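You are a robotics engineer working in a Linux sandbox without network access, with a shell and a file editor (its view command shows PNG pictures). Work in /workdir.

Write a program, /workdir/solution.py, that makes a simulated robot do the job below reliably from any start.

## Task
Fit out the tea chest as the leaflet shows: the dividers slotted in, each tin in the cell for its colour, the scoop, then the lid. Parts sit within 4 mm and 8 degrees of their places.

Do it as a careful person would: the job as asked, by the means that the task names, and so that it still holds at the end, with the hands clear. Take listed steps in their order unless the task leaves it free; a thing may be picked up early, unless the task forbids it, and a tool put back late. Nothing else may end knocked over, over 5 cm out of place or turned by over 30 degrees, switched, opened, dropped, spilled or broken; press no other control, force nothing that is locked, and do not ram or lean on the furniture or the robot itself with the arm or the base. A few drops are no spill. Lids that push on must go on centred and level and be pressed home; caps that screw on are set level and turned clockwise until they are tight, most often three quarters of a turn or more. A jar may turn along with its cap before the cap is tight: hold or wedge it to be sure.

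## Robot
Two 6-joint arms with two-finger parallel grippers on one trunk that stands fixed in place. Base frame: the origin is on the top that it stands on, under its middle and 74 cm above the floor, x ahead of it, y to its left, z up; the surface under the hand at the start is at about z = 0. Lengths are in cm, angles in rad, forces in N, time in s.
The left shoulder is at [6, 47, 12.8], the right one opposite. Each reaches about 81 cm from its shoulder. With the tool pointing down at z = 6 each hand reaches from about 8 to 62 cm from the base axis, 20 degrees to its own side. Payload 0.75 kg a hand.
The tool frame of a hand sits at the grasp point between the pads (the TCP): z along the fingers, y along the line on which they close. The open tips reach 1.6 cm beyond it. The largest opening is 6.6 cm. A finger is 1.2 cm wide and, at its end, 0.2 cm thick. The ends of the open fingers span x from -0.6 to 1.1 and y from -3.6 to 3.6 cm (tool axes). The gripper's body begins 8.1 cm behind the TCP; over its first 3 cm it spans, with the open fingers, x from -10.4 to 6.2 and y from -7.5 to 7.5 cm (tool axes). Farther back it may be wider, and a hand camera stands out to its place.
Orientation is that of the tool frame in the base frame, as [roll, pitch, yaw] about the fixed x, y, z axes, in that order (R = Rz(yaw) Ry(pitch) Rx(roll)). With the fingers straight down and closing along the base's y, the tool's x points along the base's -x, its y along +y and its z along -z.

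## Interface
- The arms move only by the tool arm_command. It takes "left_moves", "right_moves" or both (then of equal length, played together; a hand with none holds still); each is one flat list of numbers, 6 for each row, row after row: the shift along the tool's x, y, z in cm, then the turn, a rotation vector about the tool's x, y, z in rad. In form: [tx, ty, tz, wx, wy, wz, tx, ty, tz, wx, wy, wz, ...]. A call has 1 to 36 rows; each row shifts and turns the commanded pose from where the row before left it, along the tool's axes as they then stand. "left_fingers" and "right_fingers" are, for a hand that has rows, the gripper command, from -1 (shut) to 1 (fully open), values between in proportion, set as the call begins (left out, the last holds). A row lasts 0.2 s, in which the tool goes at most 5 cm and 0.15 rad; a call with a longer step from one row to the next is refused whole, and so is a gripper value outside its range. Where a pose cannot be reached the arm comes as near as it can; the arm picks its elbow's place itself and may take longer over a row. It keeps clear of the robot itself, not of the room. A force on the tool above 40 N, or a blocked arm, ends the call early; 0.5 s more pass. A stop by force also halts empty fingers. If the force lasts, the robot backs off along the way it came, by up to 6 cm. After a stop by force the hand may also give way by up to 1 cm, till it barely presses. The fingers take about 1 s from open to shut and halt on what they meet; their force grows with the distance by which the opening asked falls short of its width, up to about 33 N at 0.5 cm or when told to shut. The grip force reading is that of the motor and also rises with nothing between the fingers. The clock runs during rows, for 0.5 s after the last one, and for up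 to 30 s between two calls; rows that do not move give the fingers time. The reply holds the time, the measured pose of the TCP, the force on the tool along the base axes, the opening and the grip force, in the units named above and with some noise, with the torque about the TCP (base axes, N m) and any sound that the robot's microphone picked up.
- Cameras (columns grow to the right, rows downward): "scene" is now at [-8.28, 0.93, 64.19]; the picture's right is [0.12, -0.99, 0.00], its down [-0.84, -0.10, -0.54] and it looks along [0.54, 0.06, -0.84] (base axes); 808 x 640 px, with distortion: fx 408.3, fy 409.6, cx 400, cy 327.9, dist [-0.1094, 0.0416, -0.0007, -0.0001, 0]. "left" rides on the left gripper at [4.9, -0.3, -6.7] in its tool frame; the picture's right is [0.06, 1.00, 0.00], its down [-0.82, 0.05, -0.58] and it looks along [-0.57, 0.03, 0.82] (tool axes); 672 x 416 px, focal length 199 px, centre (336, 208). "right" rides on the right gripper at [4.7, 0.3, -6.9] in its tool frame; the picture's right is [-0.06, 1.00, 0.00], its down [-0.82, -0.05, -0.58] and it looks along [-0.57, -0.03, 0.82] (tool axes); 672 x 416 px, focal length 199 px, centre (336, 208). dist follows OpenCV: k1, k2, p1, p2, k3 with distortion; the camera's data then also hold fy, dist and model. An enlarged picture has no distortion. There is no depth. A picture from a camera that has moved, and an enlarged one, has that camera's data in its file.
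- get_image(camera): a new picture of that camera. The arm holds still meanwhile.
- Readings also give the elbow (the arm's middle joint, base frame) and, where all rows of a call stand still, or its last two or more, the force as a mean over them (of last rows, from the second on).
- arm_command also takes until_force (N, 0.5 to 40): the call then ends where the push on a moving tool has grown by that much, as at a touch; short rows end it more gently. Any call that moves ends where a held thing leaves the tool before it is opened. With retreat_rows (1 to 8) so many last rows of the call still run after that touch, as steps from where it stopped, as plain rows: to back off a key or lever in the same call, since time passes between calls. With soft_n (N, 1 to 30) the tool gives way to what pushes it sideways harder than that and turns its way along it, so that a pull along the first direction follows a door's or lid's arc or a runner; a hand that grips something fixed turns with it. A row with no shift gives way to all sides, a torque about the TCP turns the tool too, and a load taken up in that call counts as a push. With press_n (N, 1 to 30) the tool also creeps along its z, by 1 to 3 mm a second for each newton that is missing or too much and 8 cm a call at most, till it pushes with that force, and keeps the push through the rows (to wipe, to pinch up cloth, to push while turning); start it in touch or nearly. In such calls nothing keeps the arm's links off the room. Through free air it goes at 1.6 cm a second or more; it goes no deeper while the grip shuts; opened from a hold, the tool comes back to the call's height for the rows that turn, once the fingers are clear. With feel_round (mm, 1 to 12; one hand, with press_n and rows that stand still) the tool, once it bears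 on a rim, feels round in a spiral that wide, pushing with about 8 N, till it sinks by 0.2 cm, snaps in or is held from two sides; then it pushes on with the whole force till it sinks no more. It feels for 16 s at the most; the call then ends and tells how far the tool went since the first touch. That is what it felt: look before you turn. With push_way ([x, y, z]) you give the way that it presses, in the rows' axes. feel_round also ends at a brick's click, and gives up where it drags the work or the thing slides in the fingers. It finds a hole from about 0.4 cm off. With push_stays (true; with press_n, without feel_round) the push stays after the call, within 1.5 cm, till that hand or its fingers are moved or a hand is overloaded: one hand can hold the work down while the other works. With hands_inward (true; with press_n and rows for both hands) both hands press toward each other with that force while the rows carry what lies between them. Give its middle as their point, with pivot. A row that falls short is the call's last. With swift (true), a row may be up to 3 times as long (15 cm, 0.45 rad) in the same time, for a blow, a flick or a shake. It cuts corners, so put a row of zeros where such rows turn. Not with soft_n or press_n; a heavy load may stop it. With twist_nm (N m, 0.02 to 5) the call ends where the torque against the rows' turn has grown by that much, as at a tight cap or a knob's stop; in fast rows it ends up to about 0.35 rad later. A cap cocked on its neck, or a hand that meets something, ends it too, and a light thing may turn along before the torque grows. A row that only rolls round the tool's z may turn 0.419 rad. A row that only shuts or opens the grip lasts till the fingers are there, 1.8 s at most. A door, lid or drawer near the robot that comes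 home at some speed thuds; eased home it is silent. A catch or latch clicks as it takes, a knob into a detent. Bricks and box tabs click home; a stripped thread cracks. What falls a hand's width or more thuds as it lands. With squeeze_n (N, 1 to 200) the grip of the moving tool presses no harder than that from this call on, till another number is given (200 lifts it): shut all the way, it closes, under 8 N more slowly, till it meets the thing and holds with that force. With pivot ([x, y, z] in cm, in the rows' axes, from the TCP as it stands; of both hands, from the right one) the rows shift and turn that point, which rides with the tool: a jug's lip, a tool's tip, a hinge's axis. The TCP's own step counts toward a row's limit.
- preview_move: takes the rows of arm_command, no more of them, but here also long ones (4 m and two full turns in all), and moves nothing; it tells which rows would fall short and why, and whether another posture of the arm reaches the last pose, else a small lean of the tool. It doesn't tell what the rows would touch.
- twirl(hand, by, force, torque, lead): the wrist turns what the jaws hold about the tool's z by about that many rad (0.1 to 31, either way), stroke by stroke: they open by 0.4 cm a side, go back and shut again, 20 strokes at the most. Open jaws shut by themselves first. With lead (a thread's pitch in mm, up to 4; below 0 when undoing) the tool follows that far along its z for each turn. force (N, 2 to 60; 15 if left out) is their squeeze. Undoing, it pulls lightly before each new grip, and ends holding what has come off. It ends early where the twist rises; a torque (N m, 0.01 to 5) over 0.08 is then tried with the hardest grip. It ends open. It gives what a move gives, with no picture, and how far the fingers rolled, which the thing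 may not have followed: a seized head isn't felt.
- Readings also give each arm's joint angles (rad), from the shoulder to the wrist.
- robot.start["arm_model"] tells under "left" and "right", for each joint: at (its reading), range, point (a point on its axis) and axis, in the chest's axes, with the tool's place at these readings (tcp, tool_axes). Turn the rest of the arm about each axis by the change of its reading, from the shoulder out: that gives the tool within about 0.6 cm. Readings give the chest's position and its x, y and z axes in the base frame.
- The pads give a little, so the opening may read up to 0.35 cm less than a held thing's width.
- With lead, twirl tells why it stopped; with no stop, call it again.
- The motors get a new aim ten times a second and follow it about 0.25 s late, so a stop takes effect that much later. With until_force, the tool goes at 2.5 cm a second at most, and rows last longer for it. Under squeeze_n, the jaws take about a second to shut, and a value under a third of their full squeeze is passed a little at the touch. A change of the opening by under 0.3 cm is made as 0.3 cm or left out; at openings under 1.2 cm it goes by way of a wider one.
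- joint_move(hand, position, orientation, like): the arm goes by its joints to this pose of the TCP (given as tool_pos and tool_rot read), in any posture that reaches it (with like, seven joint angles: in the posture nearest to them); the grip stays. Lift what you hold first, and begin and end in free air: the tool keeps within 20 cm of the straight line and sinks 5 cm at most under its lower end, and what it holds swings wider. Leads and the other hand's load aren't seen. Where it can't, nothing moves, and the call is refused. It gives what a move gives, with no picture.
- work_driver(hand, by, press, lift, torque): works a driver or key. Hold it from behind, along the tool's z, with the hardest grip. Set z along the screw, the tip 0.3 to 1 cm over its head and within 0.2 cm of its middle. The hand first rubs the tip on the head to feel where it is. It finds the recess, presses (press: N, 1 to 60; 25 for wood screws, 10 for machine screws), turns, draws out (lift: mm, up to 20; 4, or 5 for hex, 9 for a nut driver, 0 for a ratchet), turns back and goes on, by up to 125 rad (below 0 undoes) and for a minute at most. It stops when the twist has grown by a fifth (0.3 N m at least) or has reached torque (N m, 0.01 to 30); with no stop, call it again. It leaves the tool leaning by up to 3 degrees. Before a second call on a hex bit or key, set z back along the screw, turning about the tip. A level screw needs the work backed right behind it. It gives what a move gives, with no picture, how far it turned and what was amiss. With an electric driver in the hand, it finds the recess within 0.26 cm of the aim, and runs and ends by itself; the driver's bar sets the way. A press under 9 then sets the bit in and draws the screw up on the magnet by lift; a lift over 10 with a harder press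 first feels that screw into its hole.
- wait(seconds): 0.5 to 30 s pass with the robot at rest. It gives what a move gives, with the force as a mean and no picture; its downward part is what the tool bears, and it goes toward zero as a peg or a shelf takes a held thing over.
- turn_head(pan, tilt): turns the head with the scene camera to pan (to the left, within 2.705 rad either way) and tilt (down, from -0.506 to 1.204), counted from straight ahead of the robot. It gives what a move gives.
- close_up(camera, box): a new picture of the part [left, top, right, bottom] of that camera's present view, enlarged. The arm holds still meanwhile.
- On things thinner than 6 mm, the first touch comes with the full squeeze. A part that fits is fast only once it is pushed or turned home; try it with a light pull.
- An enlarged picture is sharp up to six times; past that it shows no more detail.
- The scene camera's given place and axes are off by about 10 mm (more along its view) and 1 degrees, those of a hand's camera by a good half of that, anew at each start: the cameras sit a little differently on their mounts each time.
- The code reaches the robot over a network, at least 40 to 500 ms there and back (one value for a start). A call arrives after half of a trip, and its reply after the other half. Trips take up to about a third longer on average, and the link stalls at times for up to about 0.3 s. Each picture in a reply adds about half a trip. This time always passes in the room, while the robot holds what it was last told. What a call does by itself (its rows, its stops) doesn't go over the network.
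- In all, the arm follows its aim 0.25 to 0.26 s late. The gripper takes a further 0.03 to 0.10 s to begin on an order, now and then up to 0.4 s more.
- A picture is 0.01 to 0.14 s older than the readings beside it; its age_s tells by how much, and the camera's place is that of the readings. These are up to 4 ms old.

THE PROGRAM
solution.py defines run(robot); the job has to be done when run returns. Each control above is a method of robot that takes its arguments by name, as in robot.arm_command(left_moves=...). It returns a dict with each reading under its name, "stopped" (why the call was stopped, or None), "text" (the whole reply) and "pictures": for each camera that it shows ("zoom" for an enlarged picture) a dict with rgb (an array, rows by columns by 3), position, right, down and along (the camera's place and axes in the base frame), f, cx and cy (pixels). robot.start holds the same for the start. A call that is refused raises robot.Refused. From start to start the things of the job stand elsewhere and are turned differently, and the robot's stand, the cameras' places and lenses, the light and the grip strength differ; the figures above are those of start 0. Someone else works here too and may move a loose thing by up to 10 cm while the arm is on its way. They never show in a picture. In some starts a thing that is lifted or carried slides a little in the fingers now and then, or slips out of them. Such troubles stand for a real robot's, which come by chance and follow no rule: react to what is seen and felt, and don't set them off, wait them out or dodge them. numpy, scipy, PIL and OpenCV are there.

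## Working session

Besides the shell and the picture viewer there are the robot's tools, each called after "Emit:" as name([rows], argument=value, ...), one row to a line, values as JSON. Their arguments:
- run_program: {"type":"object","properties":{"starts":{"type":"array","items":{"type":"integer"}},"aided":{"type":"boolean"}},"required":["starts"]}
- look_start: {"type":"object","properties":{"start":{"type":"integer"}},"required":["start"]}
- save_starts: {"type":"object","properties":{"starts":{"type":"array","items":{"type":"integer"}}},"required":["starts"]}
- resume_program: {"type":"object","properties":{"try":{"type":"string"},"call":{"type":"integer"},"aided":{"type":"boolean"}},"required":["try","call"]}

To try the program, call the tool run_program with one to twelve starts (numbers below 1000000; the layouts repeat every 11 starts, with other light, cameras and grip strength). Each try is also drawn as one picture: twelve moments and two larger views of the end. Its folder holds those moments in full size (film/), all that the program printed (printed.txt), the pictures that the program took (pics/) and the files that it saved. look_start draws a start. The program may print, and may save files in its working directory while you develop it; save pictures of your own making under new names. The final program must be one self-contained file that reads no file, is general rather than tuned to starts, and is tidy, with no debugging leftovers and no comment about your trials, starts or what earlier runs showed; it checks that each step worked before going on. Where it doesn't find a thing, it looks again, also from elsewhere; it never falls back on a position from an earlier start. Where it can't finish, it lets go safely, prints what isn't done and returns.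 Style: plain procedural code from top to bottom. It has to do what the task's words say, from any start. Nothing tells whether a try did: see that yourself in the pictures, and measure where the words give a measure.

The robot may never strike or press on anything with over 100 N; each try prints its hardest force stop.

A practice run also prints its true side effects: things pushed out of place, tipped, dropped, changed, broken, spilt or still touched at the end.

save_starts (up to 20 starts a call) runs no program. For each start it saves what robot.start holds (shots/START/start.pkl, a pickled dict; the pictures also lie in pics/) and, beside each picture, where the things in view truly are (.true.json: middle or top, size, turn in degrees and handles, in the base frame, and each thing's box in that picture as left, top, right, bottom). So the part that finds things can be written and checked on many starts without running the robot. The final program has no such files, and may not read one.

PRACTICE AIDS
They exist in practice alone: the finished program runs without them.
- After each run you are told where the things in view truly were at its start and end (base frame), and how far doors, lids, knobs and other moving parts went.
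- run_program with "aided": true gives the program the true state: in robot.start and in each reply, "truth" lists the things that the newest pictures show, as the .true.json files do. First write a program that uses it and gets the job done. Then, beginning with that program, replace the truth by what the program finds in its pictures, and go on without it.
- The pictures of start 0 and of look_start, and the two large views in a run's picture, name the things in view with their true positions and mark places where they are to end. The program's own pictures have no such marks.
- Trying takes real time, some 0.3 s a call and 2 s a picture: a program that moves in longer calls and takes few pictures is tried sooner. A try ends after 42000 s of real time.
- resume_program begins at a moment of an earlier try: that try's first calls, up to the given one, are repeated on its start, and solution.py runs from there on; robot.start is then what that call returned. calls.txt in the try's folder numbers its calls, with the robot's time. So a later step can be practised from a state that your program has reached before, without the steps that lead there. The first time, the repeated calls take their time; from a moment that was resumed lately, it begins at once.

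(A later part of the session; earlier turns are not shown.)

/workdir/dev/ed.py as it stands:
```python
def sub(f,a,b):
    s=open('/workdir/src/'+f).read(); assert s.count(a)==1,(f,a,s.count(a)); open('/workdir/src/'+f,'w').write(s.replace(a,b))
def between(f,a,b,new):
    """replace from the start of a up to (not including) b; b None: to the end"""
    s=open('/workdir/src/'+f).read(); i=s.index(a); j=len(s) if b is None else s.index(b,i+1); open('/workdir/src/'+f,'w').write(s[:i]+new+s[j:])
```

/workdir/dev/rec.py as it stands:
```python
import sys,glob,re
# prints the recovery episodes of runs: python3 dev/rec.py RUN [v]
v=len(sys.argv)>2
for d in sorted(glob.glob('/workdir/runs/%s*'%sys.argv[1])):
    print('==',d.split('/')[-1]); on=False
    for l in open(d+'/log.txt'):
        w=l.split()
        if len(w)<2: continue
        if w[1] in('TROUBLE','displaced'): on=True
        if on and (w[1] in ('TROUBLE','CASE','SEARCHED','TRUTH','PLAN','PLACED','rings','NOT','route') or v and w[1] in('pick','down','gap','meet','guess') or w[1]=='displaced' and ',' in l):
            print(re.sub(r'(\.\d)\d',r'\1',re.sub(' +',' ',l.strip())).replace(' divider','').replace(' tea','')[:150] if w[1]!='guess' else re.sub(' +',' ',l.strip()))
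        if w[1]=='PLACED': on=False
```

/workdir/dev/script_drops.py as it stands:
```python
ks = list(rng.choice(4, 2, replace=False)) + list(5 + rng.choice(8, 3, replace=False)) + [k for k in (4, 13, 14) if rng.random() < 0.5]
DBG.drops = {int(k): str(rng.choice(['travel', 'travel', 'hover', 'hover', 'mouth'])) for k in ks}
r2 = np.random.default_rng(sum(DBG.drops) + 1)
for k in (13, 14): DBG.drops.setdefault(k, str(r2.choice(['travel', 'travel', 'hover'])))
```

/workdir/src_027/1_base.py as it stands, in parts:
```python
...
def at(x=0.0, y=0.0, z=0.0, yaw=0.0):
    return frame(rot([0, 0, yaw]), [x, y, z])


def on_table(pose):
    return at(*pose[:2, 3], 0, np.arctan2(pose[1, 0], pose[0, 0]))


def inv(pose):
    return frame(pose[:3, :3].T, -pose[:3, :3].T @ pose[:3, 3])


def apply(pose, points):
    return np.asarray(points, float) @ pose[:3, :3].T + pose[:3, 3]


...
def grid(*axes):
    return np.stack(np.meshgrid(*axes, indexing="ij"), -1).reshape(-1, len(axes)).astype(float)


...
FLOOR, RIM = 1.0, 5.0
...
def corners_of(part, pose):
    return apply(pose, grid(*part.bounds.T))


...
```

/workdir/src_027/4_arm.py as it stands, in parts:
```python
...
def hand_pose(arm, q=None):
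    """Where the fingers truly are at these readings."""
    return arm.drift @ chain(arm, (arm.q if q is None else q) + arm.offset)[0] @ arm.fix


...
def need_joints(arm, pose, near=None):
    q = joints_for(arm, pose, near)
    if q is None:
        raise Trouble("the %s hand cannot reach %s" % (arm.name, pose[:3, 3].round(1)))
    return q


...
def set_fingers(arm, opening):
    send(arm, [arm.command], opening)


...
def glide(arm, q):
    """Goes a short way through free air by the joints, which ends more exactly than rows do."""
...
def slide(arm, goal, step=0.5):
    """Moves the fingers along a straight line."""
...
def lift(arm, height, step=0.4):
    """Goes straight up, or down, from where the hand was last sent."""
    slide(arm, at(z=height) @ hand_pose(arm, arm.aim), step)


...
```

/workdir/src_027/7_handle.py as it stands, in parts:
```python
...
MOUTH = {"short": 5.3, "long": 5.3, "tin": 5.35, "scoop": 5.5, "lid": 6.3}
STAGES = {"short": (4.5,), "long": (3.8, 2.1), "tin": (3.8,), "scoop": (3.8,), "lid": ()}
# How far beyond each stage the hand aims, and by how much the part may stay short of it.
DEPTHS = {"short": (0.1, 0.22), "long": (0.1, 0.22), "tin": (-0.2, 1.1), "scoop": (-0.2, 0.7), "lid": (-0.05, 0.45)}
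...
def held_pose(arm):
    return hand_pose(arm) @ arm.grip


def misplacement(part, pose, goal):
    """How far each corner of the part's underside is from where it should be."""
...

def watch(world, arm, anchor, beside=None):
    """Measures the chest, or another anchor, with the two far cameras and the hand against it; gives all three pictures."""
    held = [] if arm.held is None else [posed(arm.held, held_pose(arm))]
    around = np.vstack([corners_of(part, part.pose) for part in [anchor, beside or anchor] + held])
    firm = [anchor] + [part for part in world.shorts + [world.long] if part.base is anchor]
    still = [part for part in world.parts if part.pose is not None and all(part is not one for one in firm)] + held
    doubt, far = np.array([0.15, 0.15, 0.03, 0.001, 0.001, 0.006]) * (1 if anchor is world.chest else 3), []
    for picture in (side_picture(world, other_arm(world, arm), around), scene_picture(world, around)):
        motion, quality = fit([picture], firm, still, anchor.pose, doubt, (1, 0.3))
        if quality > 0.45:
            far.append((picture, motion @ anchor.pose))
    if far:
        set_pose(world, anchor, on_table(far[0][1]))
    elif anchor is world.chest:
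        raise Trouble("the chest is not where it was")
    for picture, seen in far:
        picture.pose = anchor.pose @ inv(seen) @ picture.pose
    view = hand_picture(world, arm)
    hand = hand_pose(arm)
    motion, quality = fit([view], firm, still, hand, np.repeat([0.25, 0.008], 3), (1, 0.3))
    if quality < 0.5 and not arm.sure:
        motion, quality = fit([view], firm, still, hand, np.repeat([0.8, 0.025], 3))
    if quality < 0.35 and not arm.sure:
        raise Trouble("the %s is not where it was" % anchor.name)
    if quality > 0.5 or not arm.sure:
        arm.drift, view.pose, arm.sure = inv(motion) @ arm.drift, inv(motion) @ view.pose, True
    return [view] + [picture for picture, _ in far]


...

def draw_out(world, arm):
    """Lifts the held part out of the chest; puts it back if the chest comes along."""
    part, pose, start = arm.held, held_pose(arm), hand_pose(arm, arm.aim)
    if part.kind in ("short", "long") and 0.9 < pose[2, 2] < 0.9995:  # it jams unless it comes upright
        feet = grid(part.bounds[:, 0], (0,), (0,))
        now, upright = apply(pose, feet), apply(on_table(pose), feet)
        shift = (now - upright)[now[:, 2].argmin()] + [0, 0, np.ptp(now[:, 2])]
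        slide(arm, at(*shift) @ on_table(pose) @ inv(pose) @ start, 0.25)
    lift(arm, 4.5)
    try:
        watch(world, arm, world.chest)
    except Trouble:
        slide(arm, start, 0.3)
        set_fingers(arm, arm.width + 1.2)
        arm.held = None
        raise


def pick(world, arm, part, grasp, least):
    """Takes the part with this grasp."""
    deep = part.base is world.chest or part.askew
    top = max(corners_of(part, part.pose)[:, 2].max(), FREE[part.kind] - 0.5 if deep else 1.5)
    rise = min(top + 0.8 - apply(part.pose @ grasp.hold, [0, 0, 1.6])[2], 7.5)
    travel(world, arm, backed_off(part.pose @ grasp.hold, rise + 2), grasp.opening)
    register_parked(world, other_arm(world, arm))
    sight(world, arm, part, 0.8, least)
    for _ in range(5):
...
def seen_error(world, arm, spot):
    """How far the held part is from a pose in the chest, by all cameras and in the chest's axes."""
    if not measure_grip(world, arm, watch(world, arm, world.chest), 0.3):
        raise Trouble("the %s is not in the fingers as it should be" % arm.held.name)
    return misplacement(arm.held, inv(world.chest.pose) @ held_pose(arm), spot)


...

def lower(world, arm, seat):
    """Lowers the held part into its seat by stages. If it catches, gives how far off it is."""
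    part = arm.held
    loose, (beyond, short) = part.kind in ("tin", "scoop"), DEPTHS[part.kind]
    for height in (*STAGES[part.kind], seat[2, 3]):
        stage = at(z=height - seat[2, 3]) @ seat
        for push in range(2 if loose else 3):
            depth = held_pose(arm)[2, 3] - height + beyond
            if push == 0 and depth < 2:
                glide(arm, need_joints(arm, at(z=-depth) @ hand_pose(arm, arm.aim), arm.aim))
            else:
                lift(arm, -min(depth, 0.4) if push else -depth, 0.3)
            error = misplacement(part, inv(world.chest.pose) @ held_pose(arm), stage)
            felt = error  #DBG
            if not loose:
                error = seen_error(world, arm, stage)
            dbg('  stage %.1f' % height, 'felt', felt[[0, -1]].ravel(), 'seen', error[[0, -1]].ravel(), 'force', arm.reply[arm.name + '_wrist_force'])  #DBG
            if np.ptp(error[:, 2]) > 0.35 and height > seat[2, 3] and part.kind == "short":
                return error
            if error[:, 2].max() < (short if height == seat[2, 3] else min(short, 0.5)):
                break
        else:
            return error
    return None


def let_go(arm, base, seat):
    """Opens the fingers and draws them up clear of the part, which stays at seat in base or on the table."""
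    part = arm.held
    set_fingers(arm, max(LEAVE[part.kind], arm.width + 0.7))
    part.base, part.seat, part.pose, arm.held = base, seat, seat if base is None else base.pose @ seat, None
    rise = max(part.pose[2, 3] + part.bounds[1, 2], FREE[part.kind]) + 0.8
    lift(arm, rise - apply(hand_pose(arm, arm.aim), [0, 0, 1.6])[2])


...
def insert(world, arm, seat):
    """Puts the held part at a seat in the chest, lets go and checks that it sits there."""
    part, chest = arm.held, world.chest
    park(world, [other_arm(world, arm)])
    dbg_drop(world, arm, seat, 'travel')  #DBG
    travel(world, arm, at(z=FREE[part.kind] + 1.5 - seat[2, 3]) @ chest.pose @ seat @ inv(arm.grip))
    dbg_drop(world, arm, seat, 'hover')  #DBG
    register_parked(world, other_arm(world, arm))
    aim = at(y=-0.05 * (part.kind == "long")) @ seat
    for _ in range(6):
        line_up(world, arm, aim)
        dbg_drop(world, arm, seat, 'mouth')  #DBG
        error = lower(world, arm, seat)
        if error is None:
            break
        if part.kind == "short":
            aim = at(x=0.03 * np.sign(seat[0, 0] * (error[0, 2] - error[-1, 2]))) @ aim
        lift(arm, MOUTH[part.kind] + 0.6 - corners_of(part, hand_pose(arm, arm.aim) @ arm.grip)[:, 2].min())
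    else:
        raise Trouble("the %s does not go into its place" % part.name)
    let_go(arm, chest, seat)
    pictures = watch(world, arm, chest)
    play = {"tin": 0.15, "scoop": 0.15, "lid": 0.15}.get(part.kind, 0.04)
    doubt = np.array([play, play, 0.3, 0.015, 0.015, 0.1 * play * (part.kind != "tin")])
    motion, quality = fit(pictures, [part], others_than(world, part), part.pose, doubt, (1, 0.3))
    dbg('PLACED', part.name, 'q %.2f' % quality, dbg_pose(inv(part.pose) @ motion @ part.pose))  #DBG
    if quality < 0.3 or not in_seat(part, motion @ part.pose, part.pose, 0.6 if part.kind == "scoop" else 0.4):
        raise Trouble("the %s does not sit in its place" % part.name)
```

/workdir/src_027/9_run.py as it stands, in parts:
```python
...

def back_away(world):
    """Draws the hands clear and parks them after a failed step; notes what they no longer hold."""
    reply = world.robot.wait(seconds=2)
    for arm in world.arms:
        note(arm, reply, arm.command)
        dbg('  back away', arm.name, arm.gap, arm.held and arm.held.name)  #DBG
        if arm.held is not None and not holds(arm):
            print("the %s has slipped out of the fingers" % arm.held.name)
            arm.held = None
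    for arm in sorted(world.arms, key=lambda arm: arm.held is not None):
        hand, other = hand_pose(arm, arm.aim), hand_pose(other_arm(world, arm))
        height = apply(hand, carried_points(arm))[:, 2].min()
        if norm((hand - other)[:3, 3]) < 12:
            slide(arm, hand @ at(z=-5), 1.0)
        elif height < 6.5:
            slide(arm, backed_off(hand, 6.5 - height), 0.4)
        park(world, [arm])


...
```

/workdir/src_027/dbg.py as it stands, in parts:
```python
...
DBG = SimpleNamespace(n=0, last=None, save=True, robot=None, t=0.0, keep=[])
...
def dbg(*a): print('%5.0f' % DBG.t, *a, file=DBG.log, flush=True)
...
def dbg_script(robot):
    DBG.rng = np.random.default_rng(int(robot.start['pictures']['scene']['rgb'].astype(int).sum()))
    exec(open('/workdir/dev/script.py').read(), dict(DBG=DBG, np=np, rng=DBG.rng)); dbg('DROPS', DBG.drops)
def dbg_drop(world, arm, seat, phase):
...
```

```bash
cd /workdir && cat > /tmp/q.py <<'E'
import glob,re,numpy as np
out=[]
for d in sorted(glob.glob('runs/02[1-7]*')):
    L=[l.split() for l in open(d+'/log.txt')]
    i=0
    while i<len(L)-3:
        if all(len(l)>6 and l[1]=='fit' and l[3]=='chest' for l in L[i:i+3]) and not (len(L[i+3])>1 and L[i+3][1]=='try'):
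            out.append((max(float(L[i][5]),float(L[i+1][5])),float(L[i][5]),float(L[i+1][5]),d[5:],L[i][0])); i+=3
        else: i+=1
out.sort(); print(len(out)); print(np.percentile([o[0] for o in out],[1,5,50])); 
from collections import Counter
print(Counter((o[3]) for o in out if o[0]<0.72)); print([o for o in out if o[0]<0.75 and 'start51' not in o[3]][:25])
E
python3 /tmp/q.py; cat src/5_survey.py
```

```text
3297
[0.8096 0.86   0.93  ]
Counter({'027_start51': 9})
[(0.72, 0.72, 0.55, '021_start29', '1282')]
# ---------------------------------------------------------------- keeping track of the parts

HEAD_PANS, HEAD_TILT = (0.15, 0.6, -0.4), 1.0


def new_world(robot):
    """All parts, not yet found.

    fixtures: what else the arms keep clear of; before: the view before this step; waiting: a part put off till later.
    """
    world = SimpleNamespace(robot=robot, arms=[new_arm(robot, name) for name in ("left", "right")],
                            lenses=robot.start["pictures"], head=np.eye(4), scene_fix=np.eye(4), pan=None,
                            calibrated=False, before=None, waiting=None, tries=0)
    world.chest, world.stand, world.rest = (new_part(kind, kind) for kind in ("chest", "stand", "rest"))
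    world.shorts = [new_part("short divider", "short") for _ in STAND_SLOTS]
    world.long = new_part("long divider", "long")
    world.scoop, world.lid = new_part("scoop", "scoop", "brown"), new_part("lid", "lid")
    world.tins = [new_part(colour + " tin", "tin", colour) for colour in CELLS]
    for divider, y in zip(world.shorts, STAND_SLOTS):
        divider.base, divider.seat = world.stand, at(0, y, 1.2)
    world.long.base, world.long.seat = world.rest, at(-0.25, 0, 1.2)
    world.parts = [world.chest, world.stand, world.rest, world.lid, world.scoop, *world.tins, *world.shorts, world.long]
    solids = [cylinder(0, 0, 5.5, (0, 2)), cylinder(0, 0, 3.2, (0, 30))]
    for arm in world.arms:
        x, y = arm.points[1][:2]
        solids += [cylinder(x, y, 11.3, (0, 1)), cylinder(x, y, 6.5, (0, 14)), box((x - 22, x), (y - 6, y + 6), (0, 4))]
    world.fixtures = [posed(new_part("robot", "robot", "black", solids), at())]
    return world


def group_at(world, part, pose):
    """The part and what stands in it, as they would be with the part at this pose."""
    return [posed(part, pose)] + [posed(other, pose @ other.seat) for other in world.parts if other.base is part]


def set_pose(world, part, pose):
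    part.pose = pose
    for other in world.parts:
        if other.base is part:
            other.pose = None if pose is None else pose @ other.seat


def others_than(world, *parts):
    """The parts with known poses, but for these and what stands in them."""
    return [other for other in world.parts
            if other.pose is not None and not any(part is other or part is other.base for part in parts)]


def enlarged(world, camera, pose, around):
    """The view of a camera that stands at pose, or the part of it around some points."""
    lens = world.lenses[camera]
    size = np.array(lens["rgb"].shape[1::-1])
    low, high = np.zeros(2), size
    if around is not None:
        matrix = np.array([[lens["f"], 0, lens["cx"]], [0, lens.get("fy", lens["f"]), lens["cy"]], [0, 0, 1]])
        pixels = cv2.projectPoints(apply(inv(pose), around), np.zeros(3), np.zeros(3), matrix,
                                   np.array(lens.get("dist", np.zeros(5)), float))[0][:, 0]
        half = np.minimum(np.maximum(np.ptp(pixels, axis=0) / 2 + 0.03 * lens["f"], size / 10), size / 2)
        middle = np.clip((pixels.min(0) + pixels.max(0)) / 2, half, size - half)
        low, high = middle - half, middle + half
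    return new_picture(world.robot.close_up(camera=camera, box=[int(v) for v in (*low, *high)])["pictures"]["zoom"])


def scene_picture(world, around=None):
    picture = enlarged(world, "scene", world.head @ world.scene_fix, around)
    world.head, picture.pose = picture.pose, picture.pose @ world.scene_fix
    for hull in sum([arm_hulls(arm) for arm in world.arms], []):
        paint(picture, picture.blind, hull, 0.3 * picture.focal / 60)
    return picture


def hand_picture(world, arm):
    picture = new_picture(world.robot.get_image(camera=arm.name)["pictures"][arm.name])
    q = solve(arm, picture.pose @ inv(arm.mount), arm.q)
    arm.q = arm.q if q is None else q
    picture.pose = hand_pose(arm) @ arm.eye
    for hull in finger_hulls(arm.gap):
        paint(picture, picture.blind, apply(hand_pose(arm), hull), 2)
    return picture


def side_picture(world, arm, around):
    """What a parked hand's camera sees of the other hand's work."""
    pose = hand_pose(arm) @ arm.eye if arm.post is None else arm.post
    picture = enlarged(world, arm.name, pose, around)
    picture.pose = pose
    for hull in arm_hulls(other_arm(world, arm)) + [apply(pose @ inv(arm.eye), hull) for hull in finger_hulls(arm.gap)]:
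        paint(picture, picture.blind, hull, picture.focal / 300)
    return picture


def find(world, view, part):
    """Looks for a part that stands upright on the table and, if it is there, measures it enlarged."""
    picture, others, hidden = view.picture, others_than(world), view.picture.blind.copy()
    for other in others + world.fixtures:
        for shape, (low, high) in other.solids:
            corners = grid(*zip(low, high))
            if shape == "cylinder":
                middle = (low + high) / 2 * [1, 1, 0]
                corners = np.vstack([apply(at(*middle, yaw), (corners - middle) * [0.75, 0.75, 1]) for yaw in (0, 0.79)])
            paint(picture, hidden, apply(other.pose, corners), 1)
    match, tries = likeness(view.tones, part.colour), []
    doubt = np.array([1, 1, 0.2, 0, 0, 0.06 * (part.kind != "tin")])
    if part.kind == "chest" and not world.calibrated:
        doubt = np.array([1, 1, 1.5, 0.015, 0.015, 0.06])
    for pose in candidates(picture, match, hidden, group_at(world, part, at()), 6):
        pose = pose @ at(yaw=np.pi * (part.kind == "chest" and pose[0, 0] < 0))
        motion, quality = fit([picture], group_at(world, part, pose), others, pose, doubt, (1, 0.3))
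        cover = coverage(picture, match * (1 - hidden), group_at(world, part, motion @ pose), others)[0]
        tries.append((quality * np.clip(cover, 0, 0.5), motion @ pose))
        dbg('  try', part.name, pose[:2, 3], 'q %.2f cover %.2f' % (quality, cover))  #DBG
        if quality > 0.85 and cover > 0.45:
            break
    tries.sort(key=lambda one: -one[0])
    closer = []
    for score, pose in tries[:3]:
        if score > max(0.15, 0.75 * tries[0][0]):
            zoom = view.zoom(np.vstack([corners_of(one, one.pose) for one in group_at(world, part, pose)]))
            motion, quality = fit([zoom], group_at(world, part, pose), others, pose, doubt * 0.5)
            closer.append((quality * score ** 0.5, quality, motion @ pose, zoom))
    _, quality, pose, zoom = max(closer, key=lambda one: one[0], default=(0, 0, None, None))
    dbg('found' if quality > 0.3 else 'NOT found', part.name, pose is None or dbg_pose(pose), '%.2f/%.2f' % (tries[0][0] if tries else 0, quality))  #DBG
    if quality < 0.3:
        return
    set_pose(world, part, on_table(pose) if world.calibrated else pose)
    if part.kind == "rest" and world.long.base is part:
        dbg('  notches', notch_contrast(zoom, world.long.pose, 1), notch_contrast(zoom, world.long.pose, -1))  #DBG
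        if notch_contrast(zoom, world.long.pose, 1) > notch_contrast(zoom, world.long.pose, -1):
            set_pose(world, part, part.pose @ at(yaw=np.pi))


def whole_view(world, arm=None):
    """All that the scene camera sees, or a parked hand's camera; zoom gives a part of it enlarged."""
    def zoom(around):
        return scene_picture(world, around) if arm is None else side_picture(world, arm, around)

    picture = zoom(None)
    return SimpleNamespace(picture=picture, tones=picture.tones - table_tone(picture), zoom=zoom,
                           usual=arm is None and world.pan == HEAD_PANS[0])


def look_toward(world, pan):
    if pan != world.pan:
        world.robot.turn_head(pan=pan, tilt=HEAD_TILT)
        world.pan = pan
        scene_picture(world)


def all_views(world):
    """Views of the table, one by one: ahead, with the head turned, and from the parked hands."""
    for pan in HEAD_PANS:
        look_toward(world, pan)
        yield whole_view(world)
    for arm in world.arms if world.calibrated else ():
        if world.chest.pose is not None:
            register_parked(world, arm)
        yield whole_view(world, arm)


def survey(world, parts):
    """Finds these parts with the arms parked, and looks from elsewhere for any that do not show."""
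    park(world, world.arms)
    for part in parts:
        set_pose(world, part, None)
        part.base, part.askew = None, False
    for view in all_views(world):
        if len(world.fixtures) == 1 and view.usual:
            world.fixtures += filter(None, [find_leaflet(view.picture, view.tones)])
        for part in parts:
            if part.pose is None and part.kind in TURNS and world.before is not None and world.chest.pose is not None:
                search(world, view, part)
            if part.pose is None and part.kind not in ("short", "long"):
                find(world, view, part)
        if all(part.pose is not None for part in parts):
            break
    look_toward(world, HEAD_PANS[0])


def change_in(world, picture):
    """How the usual view differs from what it was before this step, and how surely (0 to 1)."""
    change = picture.tones - world.before.tones
    change -= np.median(change, axis=(0, 1))
    size = norm(cv2.GaussianBlur(change, (0, 0), 0.7))
    return change, np.clip(size / (3 * np.median(size) + 0.02) - 0.5, 0, 1)


def stays(world, part):
    """Whether a part still stands about where it did; follows it if it has shifted a little."""
    group, about = group_at(world, part, part.pose), at(*middle_of(part, part.pose)[:2, 3])
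    zoom = scene_picture(world, np.vstack([corners_of(one, one.pose) for one in group]))
    doubt = np.array([0.7, 0.7, 0.03, 0.001, 0.001, 0.02 if part is world.chest else 0.06 * (part.kind != "tin")])
    motion, quality = fit([zoom], group, others_than(world, part), about, doubt)
    if quality > 0.45 and norm(corners_of(part, motion @ part.pose) - corners_of(part, part.pose)).max() > 0.4:
        x, y, _, _, _, yaw = change_of(inv(about) @ motion @ about)
        set_pose(world, part, about @ at(x, y, 0, yaw) @ inv(about) @ part.pose)
        dbg('  shifted', part.name, x, y, yaw)  #DBG
    return quality > (0.3 if part is world.chest else 0.45)


def take_stock(world, doubtful):
    """Finds these parts anew, and all others that are not where they were; gives the view that showed it."""
    park(world, world.arms)
    look_toward(world, HEAD_PANS[0])
    view, missing = whole_view(world), []
    changed = None if world.before is None else change_in(world, view.picture)[1]
    for part in world.parts:
        if any(arm.held is part for arm in world.arms):
            continue
        if any(part is other for other in doubtful) or part.base is None and part.pose is None:
            missing.append(part)
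        elif part.base is None and not part.askew:
            scene = group_at(world, part, part.pose), others_than(world, part)
            cover, _, seen = coverage(view.picture, likeness(view.tones, part.colour), *scene)
            stirred = part is world.chest or changed is not None and coverage(view.picture, changed, *scene)[1] > 0.4
            if seen > 0.6 and cover < 0.15 and part is not world.chest or stirred and not stays(world, part):
                missing.append(part)
    if missing:
        dbg('  displaced', [part.name for part in missing])  #DBG
        survey(world, missing)
    return view


def registration(world, picture, spreads):
    """The correction to a far camera's pose that makes it see the chest where the hands know it to be."""
    chest = world.chest
    motion, quality = fit([picture], [chest], [part for part in others_than(world) if part is not chest],
                          chest.pose, np.array([1.5, 1.5, 1.5, 0.015, 0.015, 0.02]), spreads)
    if quality < 0.35:
        raise Trouble("a camera does not see the chest clearly")
    return inv(motion)


def register_scene(world, spreads):
    zoom = scene_picture(world, corners_of(world.chest, world.chest.pose))
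    world.scene_fix = inv(world.head) @ registration(world, zoom, spreads) @ zoom.pose


def register_parked(world, arm):
    """Readies a parked hand's camera to watch the chest from the side."""
    if arm.post is None:
        zoom = side_picture(world, arm, corners_of(world.chest, world.chest.pose))
        arm.post = registration(world, zoom, (1, 1, 0.3, 0.1)) @ zoom.pose


# Views of the chest for calibration: ahead of it, to the arm's side, height, turn inward and lean.
VIEWS = ((-1, 6, 15, 0.0, 0.0), (-7, 7, 13, -0.2, 0.4), (-3, 3, 12, 0.7, 0.25), (0, 13, 12, 1.6, 0.35),
         (2, 13, 16, 1.1, -0.15), (-3, 9, 12, 0.3, -0.15), (-9, 15, 15, 0.5, 0.1))


def gather_views(world, arm):
    """Pictures of the chest from several poses of the hand, each with its joint readings."""
    side, views = np.sign(arm.points[1][1]), []
    for ahead, aside, height, turn, lean in VIEWS:
        x, y = world.chest.pose[:2, 3]
        poses = [downward(x + ahead, y + side * (aside + more), height, -side * turn, lean) for more in range(0, 16, 2)]
        for pose in poses:
            q = joints_for(arm, pose, bend=0.6)
            if q is not None and min(room_for(world, arm, q, OPEN)) > 3:
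                travel(world, arm, pose, OPEN)
                views.append(SimpleNamespace(arm=arm, picture=hand_picture(world, arm), q=arm.q))
                break
    park(world, [arm])
    if len(views) < 4:
        raise Trouble("the %s hand cannot get a view of the chest" % arm.name)
    arm.eye, contrast = fit_fingers([view.picture for view in views], OPEN, arm.eye)
    dbg(arm.name, 'eye', arm.eye[:3, 3], 'contrast %.2f' % contrast)  #DBG
    if contrast < 0.3:
        raise Trouble("the %s camera does not show its fingers" % arm.name)
    for view in views:
        view.picture.pose, view.picture.blind = arm.eye, 0 * view.picture.blind
        for hull in finger_hulls(OPEN):
            paint(view.picture, view.picture.blind, hull, 3)
    return views


def calibrate(world):
    """Finds each arm's joint offsets, and the chest's true place, from views of the chest."""
    chest, views = world.chest, gather_views(world, world.arms[0]) + gather_views(world, world.arms[1])
    guess, fix = on_table(chest.pose), world.arms[0].fix
    doubt = np.array([2, 2, 0.03] + 2 * ([0.02] * 3 + [0.05] * 3 + [0.12] * 3 + [0.012] * 3))

    def adopt(state):
        values = state * doubt
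        chest.pose = guess @ at(*values[:2], 0, values[2])
        for arm, own in zip(world.arms, values[3:].reshape(2, 12)):
            arm.offset, arm.fix = own[:6], fix @ twist(own[6:])

    def misses(state, good):
        adopt(state)
        errors = [change_of(inv(hand_pose(view.arm, view.q)) @ chest.pose @ view.hand) for view in good]
        return np.r_[np.ravel(errors / np.repeat([0.08, 0.004], 3)), state]

    state = np.zeros(len(doubt))
    adopt(state)
    for reach, spreads in (((1.3, 0.055), (1, 1, 0.3, 0.1)), ((0.4, 0.015), (1, 0.3))):
        for view in views:
            hand = hand_pose(view.arm, view.q)
            view.picture.pose = hand @ view.arm.eye
            motion, view.quality = fit([view.picture], [chest], [], hand, np.repeat(reach, 3), spreads)
            view.hand = inv(motion @ chest.pose) @ hand
        good = [view for view in views if view.quality > 0.5]
        if any(sum(view.arm is arm for view in good) < 2 for arm in world.arms):
            raise Trouble("the hand cameras do not see the chest clearly")
        state = least_squares(misses, state, args=(good,), loss="soft_l1").x
        adopt(state)
        dbg('calib', len(good), dbg_pose(chest.pose), 'rms', misses(state, good)[:6 * len(good)].reshape(-1, 6).std(0) * np.repeat([0.08, 0.23], 3))  #DBG
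    for arm in world.arms: dbg(arm.name, 'offset', np.degrees(arm.offset), 'fix', dbg_pose(arm.fix))  #DBG
    world.calibrated = True
    register_scene(world, (1, 1, 0.3, 0.1))
    register_scene(world, (0.1,))
```

```bash
cd /workdir && cat dev/ed.py && cat src/5c_fallen.py
```

```text
def sub(f,a,b):
    s=open('/workdir/src/'+f).read(); assert s.count(a)==1,(f,a,s.count(a)); open('/workdir/src/'+f,'w').write(s.replace(a,b))
def between(f,a,b,new):
    """replace from the start of a up to (not including) b; b None: to the end"""
    s=open('/workdir/src/'+f).read(); i=s.index(a); j=len(s) if b is None else s.index(b,i+1); open('/workdir/src/'+f,'w').write(s[:i]+new+s[j:])
# ---------------------------------------------------------------- finding a part in any pose

FINE = 0.2
FINE_X, FINE_Y = np.arange(-6, 72, FINE), np.arange(-60, 75, FINE)
FLAT = Rotation.create_group("O").as_matrix()  # the ways in which a box lies flat
# Turns that leave a part's outline much the same.
LOOK_ALIKES = {"short": [(0, 0, 0), (np.pi, 0, 0)], "long": np.pi * np.eye(4, 3, -1), "tin": [(0, 0, 0)], "lid": [(0, 0, 0)],
               "scoop": np.pi * np.vstack([np.eye(4, 3, -1), [(0.5, 0, 0), (-0.5, 0, 0)]])}


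def seats_for(world, part):
    """The free seats that the part fits: what it would stand in, and its pose there."""
    seats = {"short": [(world.chest, at(0, y, FLOOR)) for y in GROOVES] + [(world.stand, at(0, y, 1.2)) for y in STAND_SLOTS],
             "long": [(world.chest, at(0, LONG_SEAT, FLOOR, np.pi / 2)), (world.rest, at(-0.25, 0, 1.2))],
             "tin": [(world.chest, at(*cell, FLOOR)) for cell in CELLS.values()],
             "scoop": [(world.chest, at(0, SCOOP_SEAT, FLOOR))], "lid": [(world.chest, at(0, 0, RIM))]}[part.kind]
    taken = [other for other in world.parts if other is not part and other.kind == part.kind]
    return [(base, seat) for base, seat in seats if base.pose is not None
            and not any(other.base is base and norm((other.seat - seat)[:3, 3]) < 1 for other in taken)]


def drawn(picture, parts):
    """For each pixel: the point of the parts or the table that it should show, the normal there and whose it is."""
    rays = rays_of(picture, grid(*map(np.arange, picture.blind.shape))[:, ::-1])
    depth, normal, owner = cast(parts, picture.pose[:3, 3], rays)
    points = picture.pose[:3, 3] + rays * depth[:, None]
    return points.reshape(picture.tones.shape), normal.reshape(picture.tones.shape), owner.reshape(picture.blind.shape)


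def paleness(picture, faces):
    """How much lighter and less red each pixel is than is usual on its face, as the dividers' wood is."""
    pale = picture.tones[..., 0] - 3 * picture.tones[..., 1]
    for face in np.unique(faces[picture.blind == 0]):
        pale[faces == face] -= np.percentile(pale[(faces == face) & (picture.blind == 0)], 65)
    return pale


def evidence_for(world, picture, part, usual):
    """Per pixel: how much it speaks for (1) or against (-1) the part and its edges, and the known things' depth."""
    others = others_than(world, part)
    points, normals, owner = drawn(picture, others + world.fixtures)
    depth, taken = norm(points - picture.pose[:3, 3]), owner >= 0
    table = ~taken & (picture.blind == 0) & (np.abs(points - [30, 5, 0]) < [33, 63, 1]).all(2)
    match = likeness(picture.tones - np.median(picture.tones[table | ~table.any()], axis=0), part.colour, 1.45)
    over = 0.5 * match - 0.6
    if part.kind in ("short", "long"):
        faces = 10 * owner + (normals[..., 2] > 0.5) * (1 + (points[..., 2] > 2))
        over = over + match * np.clip(4 * paleness(picture, faces) - 0.5, -0.2, 1.1)
    area = np.where(taken, over, 2 * match - 1)
    layout = np.dstack([normals, owner, 5 * np.log(depth)]).astype(np.float32)
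    creases = norm(cv2.morphologyEx(layout, cv2.MORPH_GRADIENT, np.ones((5, 5)))) > 0.7
    edges = np.where(creases, 0.15, edge_strength(picture.tones) * cv2.dilate(match, np.ones((3, 3))))
    if usual and part.was is not None:
        change, changed = change_in(world, picture)
        shadow = (change[..., 0] < 0) & (norm(change[..., 1:]) < 0.05 - 0.25 * change[..., 0]) & (part.colour != "black")
        fresh = changed * (1 + (1.4 * match - 0.4) * np.where(shadow, 0.25, 1)) - 1
        moved = [other for other in others if other.was is not None and norm((other.was - other.pose).ravel()) > 0.3]
        stale = drawn(picture, [posed(other, other.was) for other in moved + [part]] + moved)[2] >= 0
        stale = cv2.dilate(stale.astype(np.uint8), np.ones((5, 5)))
        area, edges = np.where(stale, area, fresh), np.where(stale, edges, edge_strength(change))
    area, edges = ((image * (1 - picture.blind)).astype(np.float32) for image in (area, edges - 0.3))
    return SimpleNamespace(picture=picture, area=area, edges=edges, depth=depth.astype(np.float32))


def edge_strength(tones):
    slope = np.hypot(*(norm(cv2.Sobel(tones.astype(np.float32), -1, dx, 1 - dx)) for dx in (0, 1))) / 8
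    return slope / (slope + 0.04)


def pose_scores(evidences, shape, turns, middles):
    """For many poses of a part's middle: the evidence within and along its outline, about 1 for a plain match."""
    scores = 0
    for evidence in evidences:
        eye = evidence.picture.pose[:3, 3]
        facing = np.maximum(np.einsum("nij,ni->nj", turns, unit(eye - middles)) @ shape.normals.T, 0)
        for own, image, weight in ((shape.points, evidence.area, 2.5 * facing), (shape.edges, evidence.edges, 1.2)):
            points = own @ turns.transpose(0, 2, 1) + middles[:, None]
            pixels = project(evidence.picture, points)
            seen = norm(points - eye) < sample(evidence.depth, pixels) + 0.5
            scores += (weight * seen * sample(image, pixels, 0)).mean(1)
    return scores / len(evidences)


def shape_of(part):
    """Points on the part's surface and on its edges, about its middle."""
    points, normals = surface_of(part, 0.8 if part.kind == "lid" else 0.4)
    edges = outline(posed(part, at()), np.array([0, 0, 1e3]), 4e-4)[0]
    edges = edges[distance(posed(part, at()), edges + 0.1 * unit(edges - part.bounds.mean(0))) > 0]
    return SimpleNamespace(points=points - part.bounds.mean(0), normals=normals, edges=edges - part.bounds.mean(0))


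def height_map(parts):
    """How high things reach over each point of the table."""
    sky = np.array([30, 0, 3e4])
    rays = unit(grid(FINE_X, FINE_Y, (0,)) - sky)
    return (sky[2] + rays[:, 2] * cast(parts, sky, rays)[0]).reshape(len(FINE_X), len(FINE_Y)).astype(np.float32)


def resting(heights, shape, turns, middles):
    """For many poses: how high the part's middle is when it bears on something, and how far beside its supports."""
    core = (shape.points - 0.15 * shape.normals) @ turns.transpose(0, 2, 1)
    cells = (core[..., 1::-1] + middles[:, None, 1::-1] - [FINE_Y[0], FINE_X[0]]) / FINE
    levels = (sample(heights, cells, 50) - core[..., 2]).max(1)
    touching = sample(cv2.dilate(heights, np.ones((5, 5))), cells, 50) > core[..., 2] + levels[:, None] - 0.25
    ways = [(np.cos(angle), np.sin(angle), 0) for angle in np.arange(8) * np.pi / 4]
    overhang = np.max([np.where(touching, core @ way, 9).min(1) for way in ways], 0)
    return levels + 0.15, np.maximum(overhang, 0)


def likely_poses(world, evidences, part, shape, middle, reach):
    """Distinct poses, best first, in which the part would rest on the known things and fill the evidence."""
    rng, size, picture = np.random.default_rng(world.tries), np.ptp(part.bounds, axis=0), evidences[0].picture
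    heights = height_map(others_than(world, part) + world.fixtures)
    rows, columns = np.nonzero(cv2.blur(evidences[0].area, (3, 3)) > 0.15)
    depths = evidences[0].depth[rows, columns] - rng.uniform(0, 4, len(rows))
    spots = picture.pose[:3, 3] + rays_of(picture, np.c_[columns, rows]) * depths[:, None]
    spots = spots[(np.abs(spots - middle) < reach).all(1)]
    if len(spots) < 10:
        return []
    middles = rng.choice(spots, 8000) + rng.normal(size=(8000, 3)) * size.max() / 8
    turns = np.vstack([Rotation.from_rotvec(rng.uniform(0, 7, (4000, 1)) * [0, 0, 1]).as_matrix() @ rng.choice(FLAT, 4000),
                       Rotation.from_quat(rng.normal(size=(4000, 4))).as_matrix()])
    for spread in np.geomspace(1, 0.1, 10):
        # Several cameras tell the height by themselves, and a wedged part rests on nothing.
        wedged = np.arange(len(middles)) % 2 * (len(evidences) > 1)
        levels, overhang = resting(heights, shape, turns, middles)
        middles[:, 2] = np.where(wedged, middles[:, 2], levels)
        flat = np.abs(turns[:, 2]).max(1) > 0.9999
        if part.kind == "tin":
            flat = np.abs(np.abs(turns[:, 2, 2]) - 0.5) > 0.4999
        scores = pose_scores(evidences, shape, turns, middles) * (1 + 0.08 * flat - 0.02 * middles[:, 2])
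        scores -= np.where(wedged, 0.05, 0.12 * overhang)
        looks = np.c_[middles, (turns * size / 2 @ turns.transpose(0, 2, 1)).reshape(-1, 9)]
        order, best = np.argsort(-scores), []
        while len(order) and len(best) < 25:
            best.append(order[0])
            order = order[norm(looks[order] - looks[order[0]]) > 0.6 + spread]
        poses = [frame(turns[i], middles[i]) @ inv(middle_of(part, at())) for i in best]
        changes = rng.normal(size=(len(best), 90, 6)) * spread * np.repeat([1, 4 / size.max()], 3)
        changes[:, :30, 3:5] = changes[:, :2] = 0
        turns = Rotation.from_rotvec(changes[..., 3:].reshape(-1, 3)).as_matrix() @ np.repeat(turns[best], 90, 0)
        middles = (middles[best, None] + changes[..., :3]).reshape(-1, 3)
    return poses


def ring_contrast(world, picture, tin, height):
    """How plainly a picture shows the gold ring that runs round a tin's top at about this height."""
    eye = picture.pose[:3, 3]
    facing = np.arctan2(*apply(inv(tin.pose), eye)[1::-1])
    angles, heights = grid(facing + np.linspace(-1, 1, 15), height + np.linspace(-0.65, 0.65, 27)).T
    points = apply(tin.pose, np.c_[2.21 * np.cos(angles), 2.21 * np.sin(angles), heights]).reshape(15, 27, 3)
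    pixels = project(picture, points)
    seen = cast([tin] + others_than(world), eye, unit(points[:, 13] - eye))[2] == 0
    tones = sample(picture.tones, pixels)[seen & (sample(picture.blind, pixels, 1)[:, 13] == 0)]
    ridge = ((tones[:, 5:-5] - tones[:, 10:]) * (tones[:, 5:-5] - tones[:, :-10])).sum(2)
    return np.percentile(np.sqrt(np.maximum(ridge, 0)), 30, axis=0).max() if len(tones) > 4 else 0.0


def top_up(world, pictures, tin):
    """The tin's pose with its top at the end that the ring shows, and with its y level."""
    rings = [sum(ring_contrast(world, picture, tin, height) for picture in pictures) for height in (4.6, 1.6)]
    dbg('  rings', np.array(rings), 'axis', tin.pose[:3, 2])  #DBG
    axis = tin.pose[:3, 2] * (1 if rings[0] + 0.15 * tin.pose[2, 2] ** 3 > rings[1] else -1)
    level = unit(np.cross([1e-4, 0, 1], axis))
    return frame(np.c_[np.cross(level, axis), level, axis], middle_of(tin, tin.pose)[:3, 3]) @ inv(middle_of(tin, at()))


def neighbour(world, part):
    """The chest, a rack or the lid, if the part is close by it; else None."""
    for other in (world.chest, world.stand, world.rest, world.lid):
        if other is not part and other.pose is not None and other.base is None and other.pose[2, 2] > 0.999:
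            offset = apply(inv(other.pose), middle_of(part, part.pose)[:3, 3])
            if (np.abs(offset[:2]) < other.bounds[1, :2] + 4.5).all():
                return other
    return None


def look_closely(world, part):
    """Pictures from a hand over the part and from the far cameras, if it lies by something that they can go by."""
    anchor, (x, y, z) = neighbour(world, part), middle_of(part, part.pose)[:3, 3]
    for height, turn, side in grid((9, 13), (0, 0.7, 1.4), (1, -1) if y > 0 else (-1, 1)) if anchor else ():
        arm, pose = world.arms[int(side < 0)], downward(x + 1, y, z + height, -side * turn)
        q = joints_for(arm, pose, bend=0.5)
        if q is not None and room_around(world, apply(pose, np.vstack(hand_points(OPEN))), ()) > 3.5:
            travel(world, arm, pose, OPEN)
            register_parked(world, other_arm(world, arm))
            pictures = watch(world, arm, anchor, part)
            park(world, [arm])
            return pictures
    return []


def lying_doubt(part, pose, reach):
    """The axes and the doubt for fitting a part that may lie at any slant."""
    turn = reach * np.minimum(1.5 / norm(np.ptp(part.bounds, axis=0) * (1 - np.eye(3))), 0.35)
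    return middle_of(part, pose), np.r_[reach, reach, reach, turn * [1, 1, part.kind != "tin"]]


def lies_flat(part, pose):
    return norm(corners_of(part, levelled(part, pose)) - corners_of(part, pose)).max() < 0.5


def in_seat(part, pose, seat, slack):
    """Whether a pose is as good as that of a seat."""
    shift = (middle_of(part, pose) - middle_of(part, seat))[:3, 3] * [1, 1, 0.5 if part.kind == "scoop" else 1]
    turn = min(norm(turn_of(inv(pose) @ seat @ at(yaw=yaw))) for yaw in TURNS[part.kind])
    return norm(shift) < slack and (pose[2, 2] > 0.99 if part.kind == "tin" else turn < 0.12)


def weigh(world, part, guesses, pictures, outline_score):
    """Fits each guess to the pictures; gives the best one's match and pose."""
    others, results = others_than(world, part), []
    points, normals = surface_of(part, 1.0 if part.kind == "lid" else 0.4)
    seats = [base.pose @ seat for base, seat in seats_for(world, part)]
    for guess in guesses:
        for turn in LOOK_ALIKES[part.kind]:
            pose = middle_of(part, guess) @ twist([0, 0, 0, *turn]) @ inv(middle_of(part, at()))
            about, doubt = lying_doubt(part, pose, 0.35)
            flat = lies_flat(part, pose)
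            if flat:
                pose = levelled(part, pose)
                about, doubt = at(*about[:3, 3]), np.array([0.4, 0.4, 0.1, 0.003, 0.003, 0.08])
            motion, quality = fit(pictures, [posed(part, pose)], others, about, doubt, (1, 0.3))
            pose = motion @ pose
            settled = flat or any(in_seat(part, pose, seat, 0.4) for seat in seats)
            core = apply(pose, points - 0.15 * normals)
            gaps = np.min([core[:, 2]] + [distance(other, core) for other in others], 0)
            sunk = max(-gaps.min() - 0.2, 0) + max((gaps < 0).mean() - 0.1, 0)
            results.append(((quality + 0.1 * settled - sunk) * max(outline_score(pose), 0.03) ** 0.5, quality - sunk, pose))
            dbg('   guess', dbg_pose(middle_of(part, pose)), 'q %.2f sil %.2f sunk %.2f' % (quality, outline_score(pose), sunk), flat, settled)  #DBG
    return max(results, key=lambda result: result[0])[1:]


def examine(world, view, part, evidence, shape):
    """Takes enlarged pictures of the likeliest place; gives the best match there, its pose and the pictures."""
    evidences = [evidence]

    def outline_score(pose):
        middle = middle_of(part, pose)[None]
        return pose_scores(evidences, shape, middle[:, :3, :3], middle[:, :3, 3])[0]

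    guesses = likely_poses(world, evidences, part, shape, [30, 2, 0], [33, 62, 12] if part.kind == "tin" else [27, 50, 12])
    guesses = guesses[:6] + [base.pose @ seat for base, seat in seats_for(world, part)]
    guesses.sort(key=outline_score, reverse=True)
    dbg_case(world, view, part, evidences, guesses, outline_score)  #DBG
    if not guesses or outline_score(guesses[0]) < (0.15 if view.usual else 0.4):
        return None
    middle = middle_of(part, guesses[0])[:3, 3]
    guesses = [pose for pose in guesses if outline_score(pose) > 0.4 * outline_score(guesses[0])
               and norm(middle_of(part, pose)[:3, 3] - middle) < 8]
    part.pose = guesses[0]
    try:
        pictures = look_closely(world, part)
    finally:
        part.pose = None
    if pictures:
        evidences += [evidence_for(world, picture, part, False) for picture in pictures]
        guesses += likely_poses(world, evidences, part, shape, middle, 7)[:6]
    pictures = pictures or [view.zoom(np.vstack([corners_of(part, pose) for pose in guesses]))]
    quality, pose = weigh(world, part, guesses, pictures, outline_score)
    dbg_case_end(world, pictures, posed(part, pose), quality)  #DBG
    done = np.zeros_like(view.picture.blind)
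    paint(view.picture, done, middle + grid((-5, 5), (-5, 5), (-3, 3)), 0)
    evidence.area[done > 0] = -0.2
    return quality, pose, pictures


def search(world, view, part):
    """Looks for a part that may have fallen anywhere, at any slant; sets its pose if it is found."""
    evidence, shape, finds = evidence_for(world, view.picture, part, view.usual), shape_of(part), []
    for _ in range(3 if view.usual else 1):
        finds += filter(None, [examine(world, view, part, evidence, shape)])
        if not finds or finds[-1][0] > 0.68:
            break
    quality, pose, pictures = max(finds, key=lambda one: one[0], default=(0, None, None))
    if quality < (0.42 if view.usual else 0.6):
        return
    part.pose = top_up(world, pictures, posed(part, pose)) if part.kind == "tin" else pose
    part.askew = not lies_flat(part, part.pose)
    part.pose = part.pose if part.askew else levelled(part, part.pose)
    for base, seat in seats_for(world, part):
        if in_seat(part, part.pose, base.pose @ seat, 0.42 + 0.04 * world.tries):
            part.base, part.seat, part.pose, part.askew = base, seat, base.pose @ seat, False
    dbg('SEARCHED', part.name, dbg_pose(middle_of(part, part.pose)), 'askew' * bool(part.askew), part.base and part.base.name, 'q %.2f' % quality)  #DBG
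```

```bash
cd /workdir && cat > /tmp/e.py <<'E'
import sys; sys.path.insert(0,'/workdir/dev')
from ed import *
f='7_handle.py'
sub(f,'"long": (3.8, 2.1)','"long": (3.8, 2.3)')
sub(f,'def watch(world, arm, anchor, beside=None):','def watch(world, arm, anchor, beside=None, least=0.45):')
sub(f,'        if quality > 0.45:\n            far.append','        if quality > least:\n            far.append')
between(f,'def draw_out','def pick','''def draw_out(world, arm):
    """Lifts the held part out of the chest by stages; puts it back and lets go if the chest comes along."""
    part, pose, start = arm.held, held_pose(arm), hand_pose(arm)
    if part.kind in ("short", "long") and 0.9 < pose[2, 2] < 0.9998:  # it jams unless it comes upright
        feet = grid(part.bounds[:, 0], (0,), (0,))
        now, upright = apply(pose, feet), apply(on_table(pose), feet)
        shift = (now - upright)[now[:, 2].argmin()] + [0, 0, np.ptp(now[:, 2])]
        slide(arm, at(*shift) @ on_table(pose) @ inv(pose) @ start, 0.25)
    rise = max(MOUTH[part.kind] + 0.6 - corners_of(part, hand_pose(arm, arm.aim) @ arm.grip)[:, 2].min(), 0.5)
    count = int(rise / 2.5) + 1
    for _ in range(count):
        lift(arm, rise / count)
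        try:
            watch(world, arm, world.chest, least=0.58)
        except Trouble:
            slide(arm, start, 0.3)
            set_fingers(arm, arm.width + 1.2)
            arm.held = None
            raise


''')
between(f,'def lower','def let_go','''def lower(world, arm, seat, aside):
    """Lowers the held part into its seat by stages. If it catches or is about to, gives how far off it is.

    aside: how far the long divider may be out of line before it meets the short ones' notches.
    """
    part = arm.held
    loose, (beyond, short) = part.kind in ("tin", "scoop"), DEPTHS[part.kind]
    for height in (*STAGES[part.kind], seat[2, 3]):
        stage, last = at(z=height - seat[2, 3]) @ seat, height == seat[2, 3]
        for push in range(2 if loose else 3):
            depth = held_pose(arm)[2, 3] - height + beyond
            if push == 0 and depth < 2:
                glide(arm, need_joints(arm, at(z=-depth) @ hand_pose(arm, arm.aim), arm.aim))
            else:
                lift(arm, -min(depth, 0.4) if push else -depth, 0.3)
            error = misplacement(part, inv(world.chest.pose) @ held_pose(arm), stage)
            felt = error  #DBG
            if not loose:
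                error = seen_error(world, arm, stage)
            dbg('  stage %.1f' % height, 'felt', felt[[0, -1]].ravel(), 'seen', error[[0, -1]].ravel(), 'force', arm.reply[arm.name + '_wrist_force'])  #DBG
            down = error[:, 2].max() < (short if last else min(short, 0.5))
            tipped = np.ptp(error[:, 2]) > 0.35 and not (loose or last)
            if tipped and (part.kind == "short" or not down):
                return error
            if part.kind == "long" and height > 3 and np.abs(error[:, 0]).max() > aside:
                return error
            if down:
                break
        else:
            return error
    return None


''')
sub(f,'''    for _ in range(6):
        line_up''','''    for attempt in range(6):
        line_up''')
sub(f,'error = lower(world, arm, seat)','error = lower(world, arm, seat, 0.125 + 0.015 * attempt)')
sub(f,'''        lift(arm, MOUTH[part.kind] + 0.6 - corners_of(part, hand_pose(arm, arm.aim) @ arm.grip)[:, 2].min())
''','''        if part.kind == "long":
            aim = at(x=-0.6 * error[:, 0].mean()) @ aim @ at(yaw=0.6 * (error[-1, 0] - error[0, 0]) / np.ptp(part.bounds[:, 0]))
        dbg('TROUBLE again', part.name, error[[0, -1]].ravel())  #DBG
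        draw_out(world, arm)
''')
f='9_run.py'
sub(f,'''            slide(arm, hand @ at(z=-5), 1.0)
''','''            slide(arm, hand @ at(z=-5), 1.0)
        elif arm.held is not None and in_chest(world, arm.held, held_pose(arm)):
            draw_out(world, arm)
''')
sub(f,'''def back_away''','''def in_chest(world, part, pose):
    """Whether the part reaches down into the chest at this pose."""
    if world.chest.pose is None:
        return False
    return (np.abs(apply(inv(world.chest.pose), corners_of(part, pose))) < [6, 13.8, RIM]).all(1).any()


def back_away''')
E
python3 /tmp/e.py && python3 build.py && grep -n "stage 3.8" runs/027*/log.txt | grep -c .
```

```text
2236 lines
106
```

```bash
cd /workdir && cat > dev/script.py <<'E'
import os, re
n = int(re.findall(r'start(\d+)', os.getcwd())[-1])
DBG.drops = {}
if n in (38, 39, 40, 41, 42, 43):
    exec(open('/workdir/dev/script_drops.py').read(), dict(DBG=DBG, np=np, rng=rng))
E
python3 dev/rec.py 027_start47; python3 dev/rec.py 027_start46; python3 dev/rec.py 027_start53
```

```text
== 027_start47
557 TROUBLE stopped in row 5 (left hand): the held thing left the tool; the commanded pose is now the measured one
565 CASE 1 yellow tin [('(10.6 20.9 3.7 | 149.2 2.7 141.4)', 0.9)]
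565 rings [0. 0.1] axis [ 0.0 0.0 -1. ]
565 SEARCHED yellow tin (10.0 20.2 3.6 | -0.0 1.6 -126.2) askew None q 0.9
565 TRUTH yellow tin [10.3, 20.5, 3.1] 49.0 0
565 PLAN yellow tin left cost 1.5 hold (-0.4 -0.4 5.7 | 180.0 25.8 -135.0) 6.2 to (2.6 -5.2 1.0 | 0.0 0.0 -90.0) 1.0s
620 PLACED yellow tin q 0.7 (-0.1 0.0 0.0 | 0.6 -0.4 -0.0)
994 TROUBLE stopped in row 6 (left hand): the held thing left the tool; the commanded pose is now the measured one
1001 CASE 2 white tin [('(38.1 23.9 3.7 | 11.1 -35.8 9.6)', 0.7)]
1001 CASE 3 white tin [('(27.6 0.0 4.1 | 0.0 0.0 -0.3)', -0.4)]
1001 CASE 4 white tin [('(27.6 0.0 4.1 | 0.0 0.0 -0.3)', -0.4)]
1001 rings [0. 0.] axis [-0.6 -0.2 0.7]
1001 SEARCHED white tin (37.5 23.6 3.7 | -0.0 41.5 -154.4) askew None q 0.5
1001 TRUTH white tin [36.3, 23.1, 3.1] -35.0 0
1001 PLAN white tin left cost 1.3 hold (-0.1 -0.2 5.8 | -180.0 9.7 -120.0) 6.2 to (-2.6 5.2 1.0 | 0.0 0.0 -105.0) 2.0s
1022 TROUBLE the white tin is not where it was
1030 CASE 5 white tin [('(38.1 23.9 3.7 | -2.4 -36.2 31.3)', 0.7)]
1030 CASE 6 white tin [('(27.6 5.2 4.1 | 0.0 0.0 -0.3)', -0.4)]
1030 CASE 7 white tin [('(27.6 5.2 4.1 | 0.0 0.0 -0.3)', -0.4)]
1030 rings [0. 0.] axis [-0.5 -0.3 0.7]
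1030 SEARCHED white tin (37.4 23.6 3.7 | -0.0 40.5 -149.3) askew None q 0.5
1030 TRUTH white tin [36.3, 23.1, 3.1] -35.0 0
1030 PLAN white tin left cost 1.4 hold (0.0 -0.0 5.9 | 180.0 0.0 -30.0) 6.2 to (-2.6 5.2 1.0 | 0.0 0.0 165.0) 2.8s
1090 PLACED white tin q 0.7 (0.0 -0.0 0.1 | -0.3 -0.4 0.0)
== 027_start46
393 TROUBLE the red tin is not where it was
400 CASE 1 red tin [('(53.6 34.8 2.2 | 153.4 90.0 0.0)', 1.1)]
400 rings [0.7 0. ] axis [-0. 0. 1.]
400 SEARCHED red tin (52.5 34.2 3.0 | 0.0 0.0 135.4) None q 0.8
400 TRUTH red tin [52.2, 34.1, 3.1] 35.0 0
400 PLAN red tin left cost 0.8 hold (0.2 0.1 5.8 | 180.0 9.7 30.0) 6.2 to (2.6 0.0 1.0 | 0.0 0.0 105.0) 1.9s
443 PLACED red tin q 0.6 (-0.0 0.0 0.1 | 0.3 0.5 0.0)
== 027_start53
560 TROUBLE the orange tin is not where it was
568 CASE 1 orange tin [('(17.3 34.0 3.1 | 180.0 0.0 170.0)', 1.0)]
568 rings [0.0 0.5] axis [ 0.0 0.0 -1. ]
568 SEARCHED orange tin (17.1 33.8 3.0 | 0.0 0.0 -126.6) None q 0.9
568 TRUTH orange tin [17.5, 34.0, 3.1] 123.0 0
568 PLAN orange tin left cost 0.3 hold (-0.0 -0.2 5.8 | 180.0 9.7 -105.0) 6.2 to (-2.6 -5.2 1.0 | 0.0 0.0 -105.0) 0.5s
615 PLACED orange tin q 0.7 (-0.1 0.1 0.0 | 0.0 -0.3 -0.0)
```

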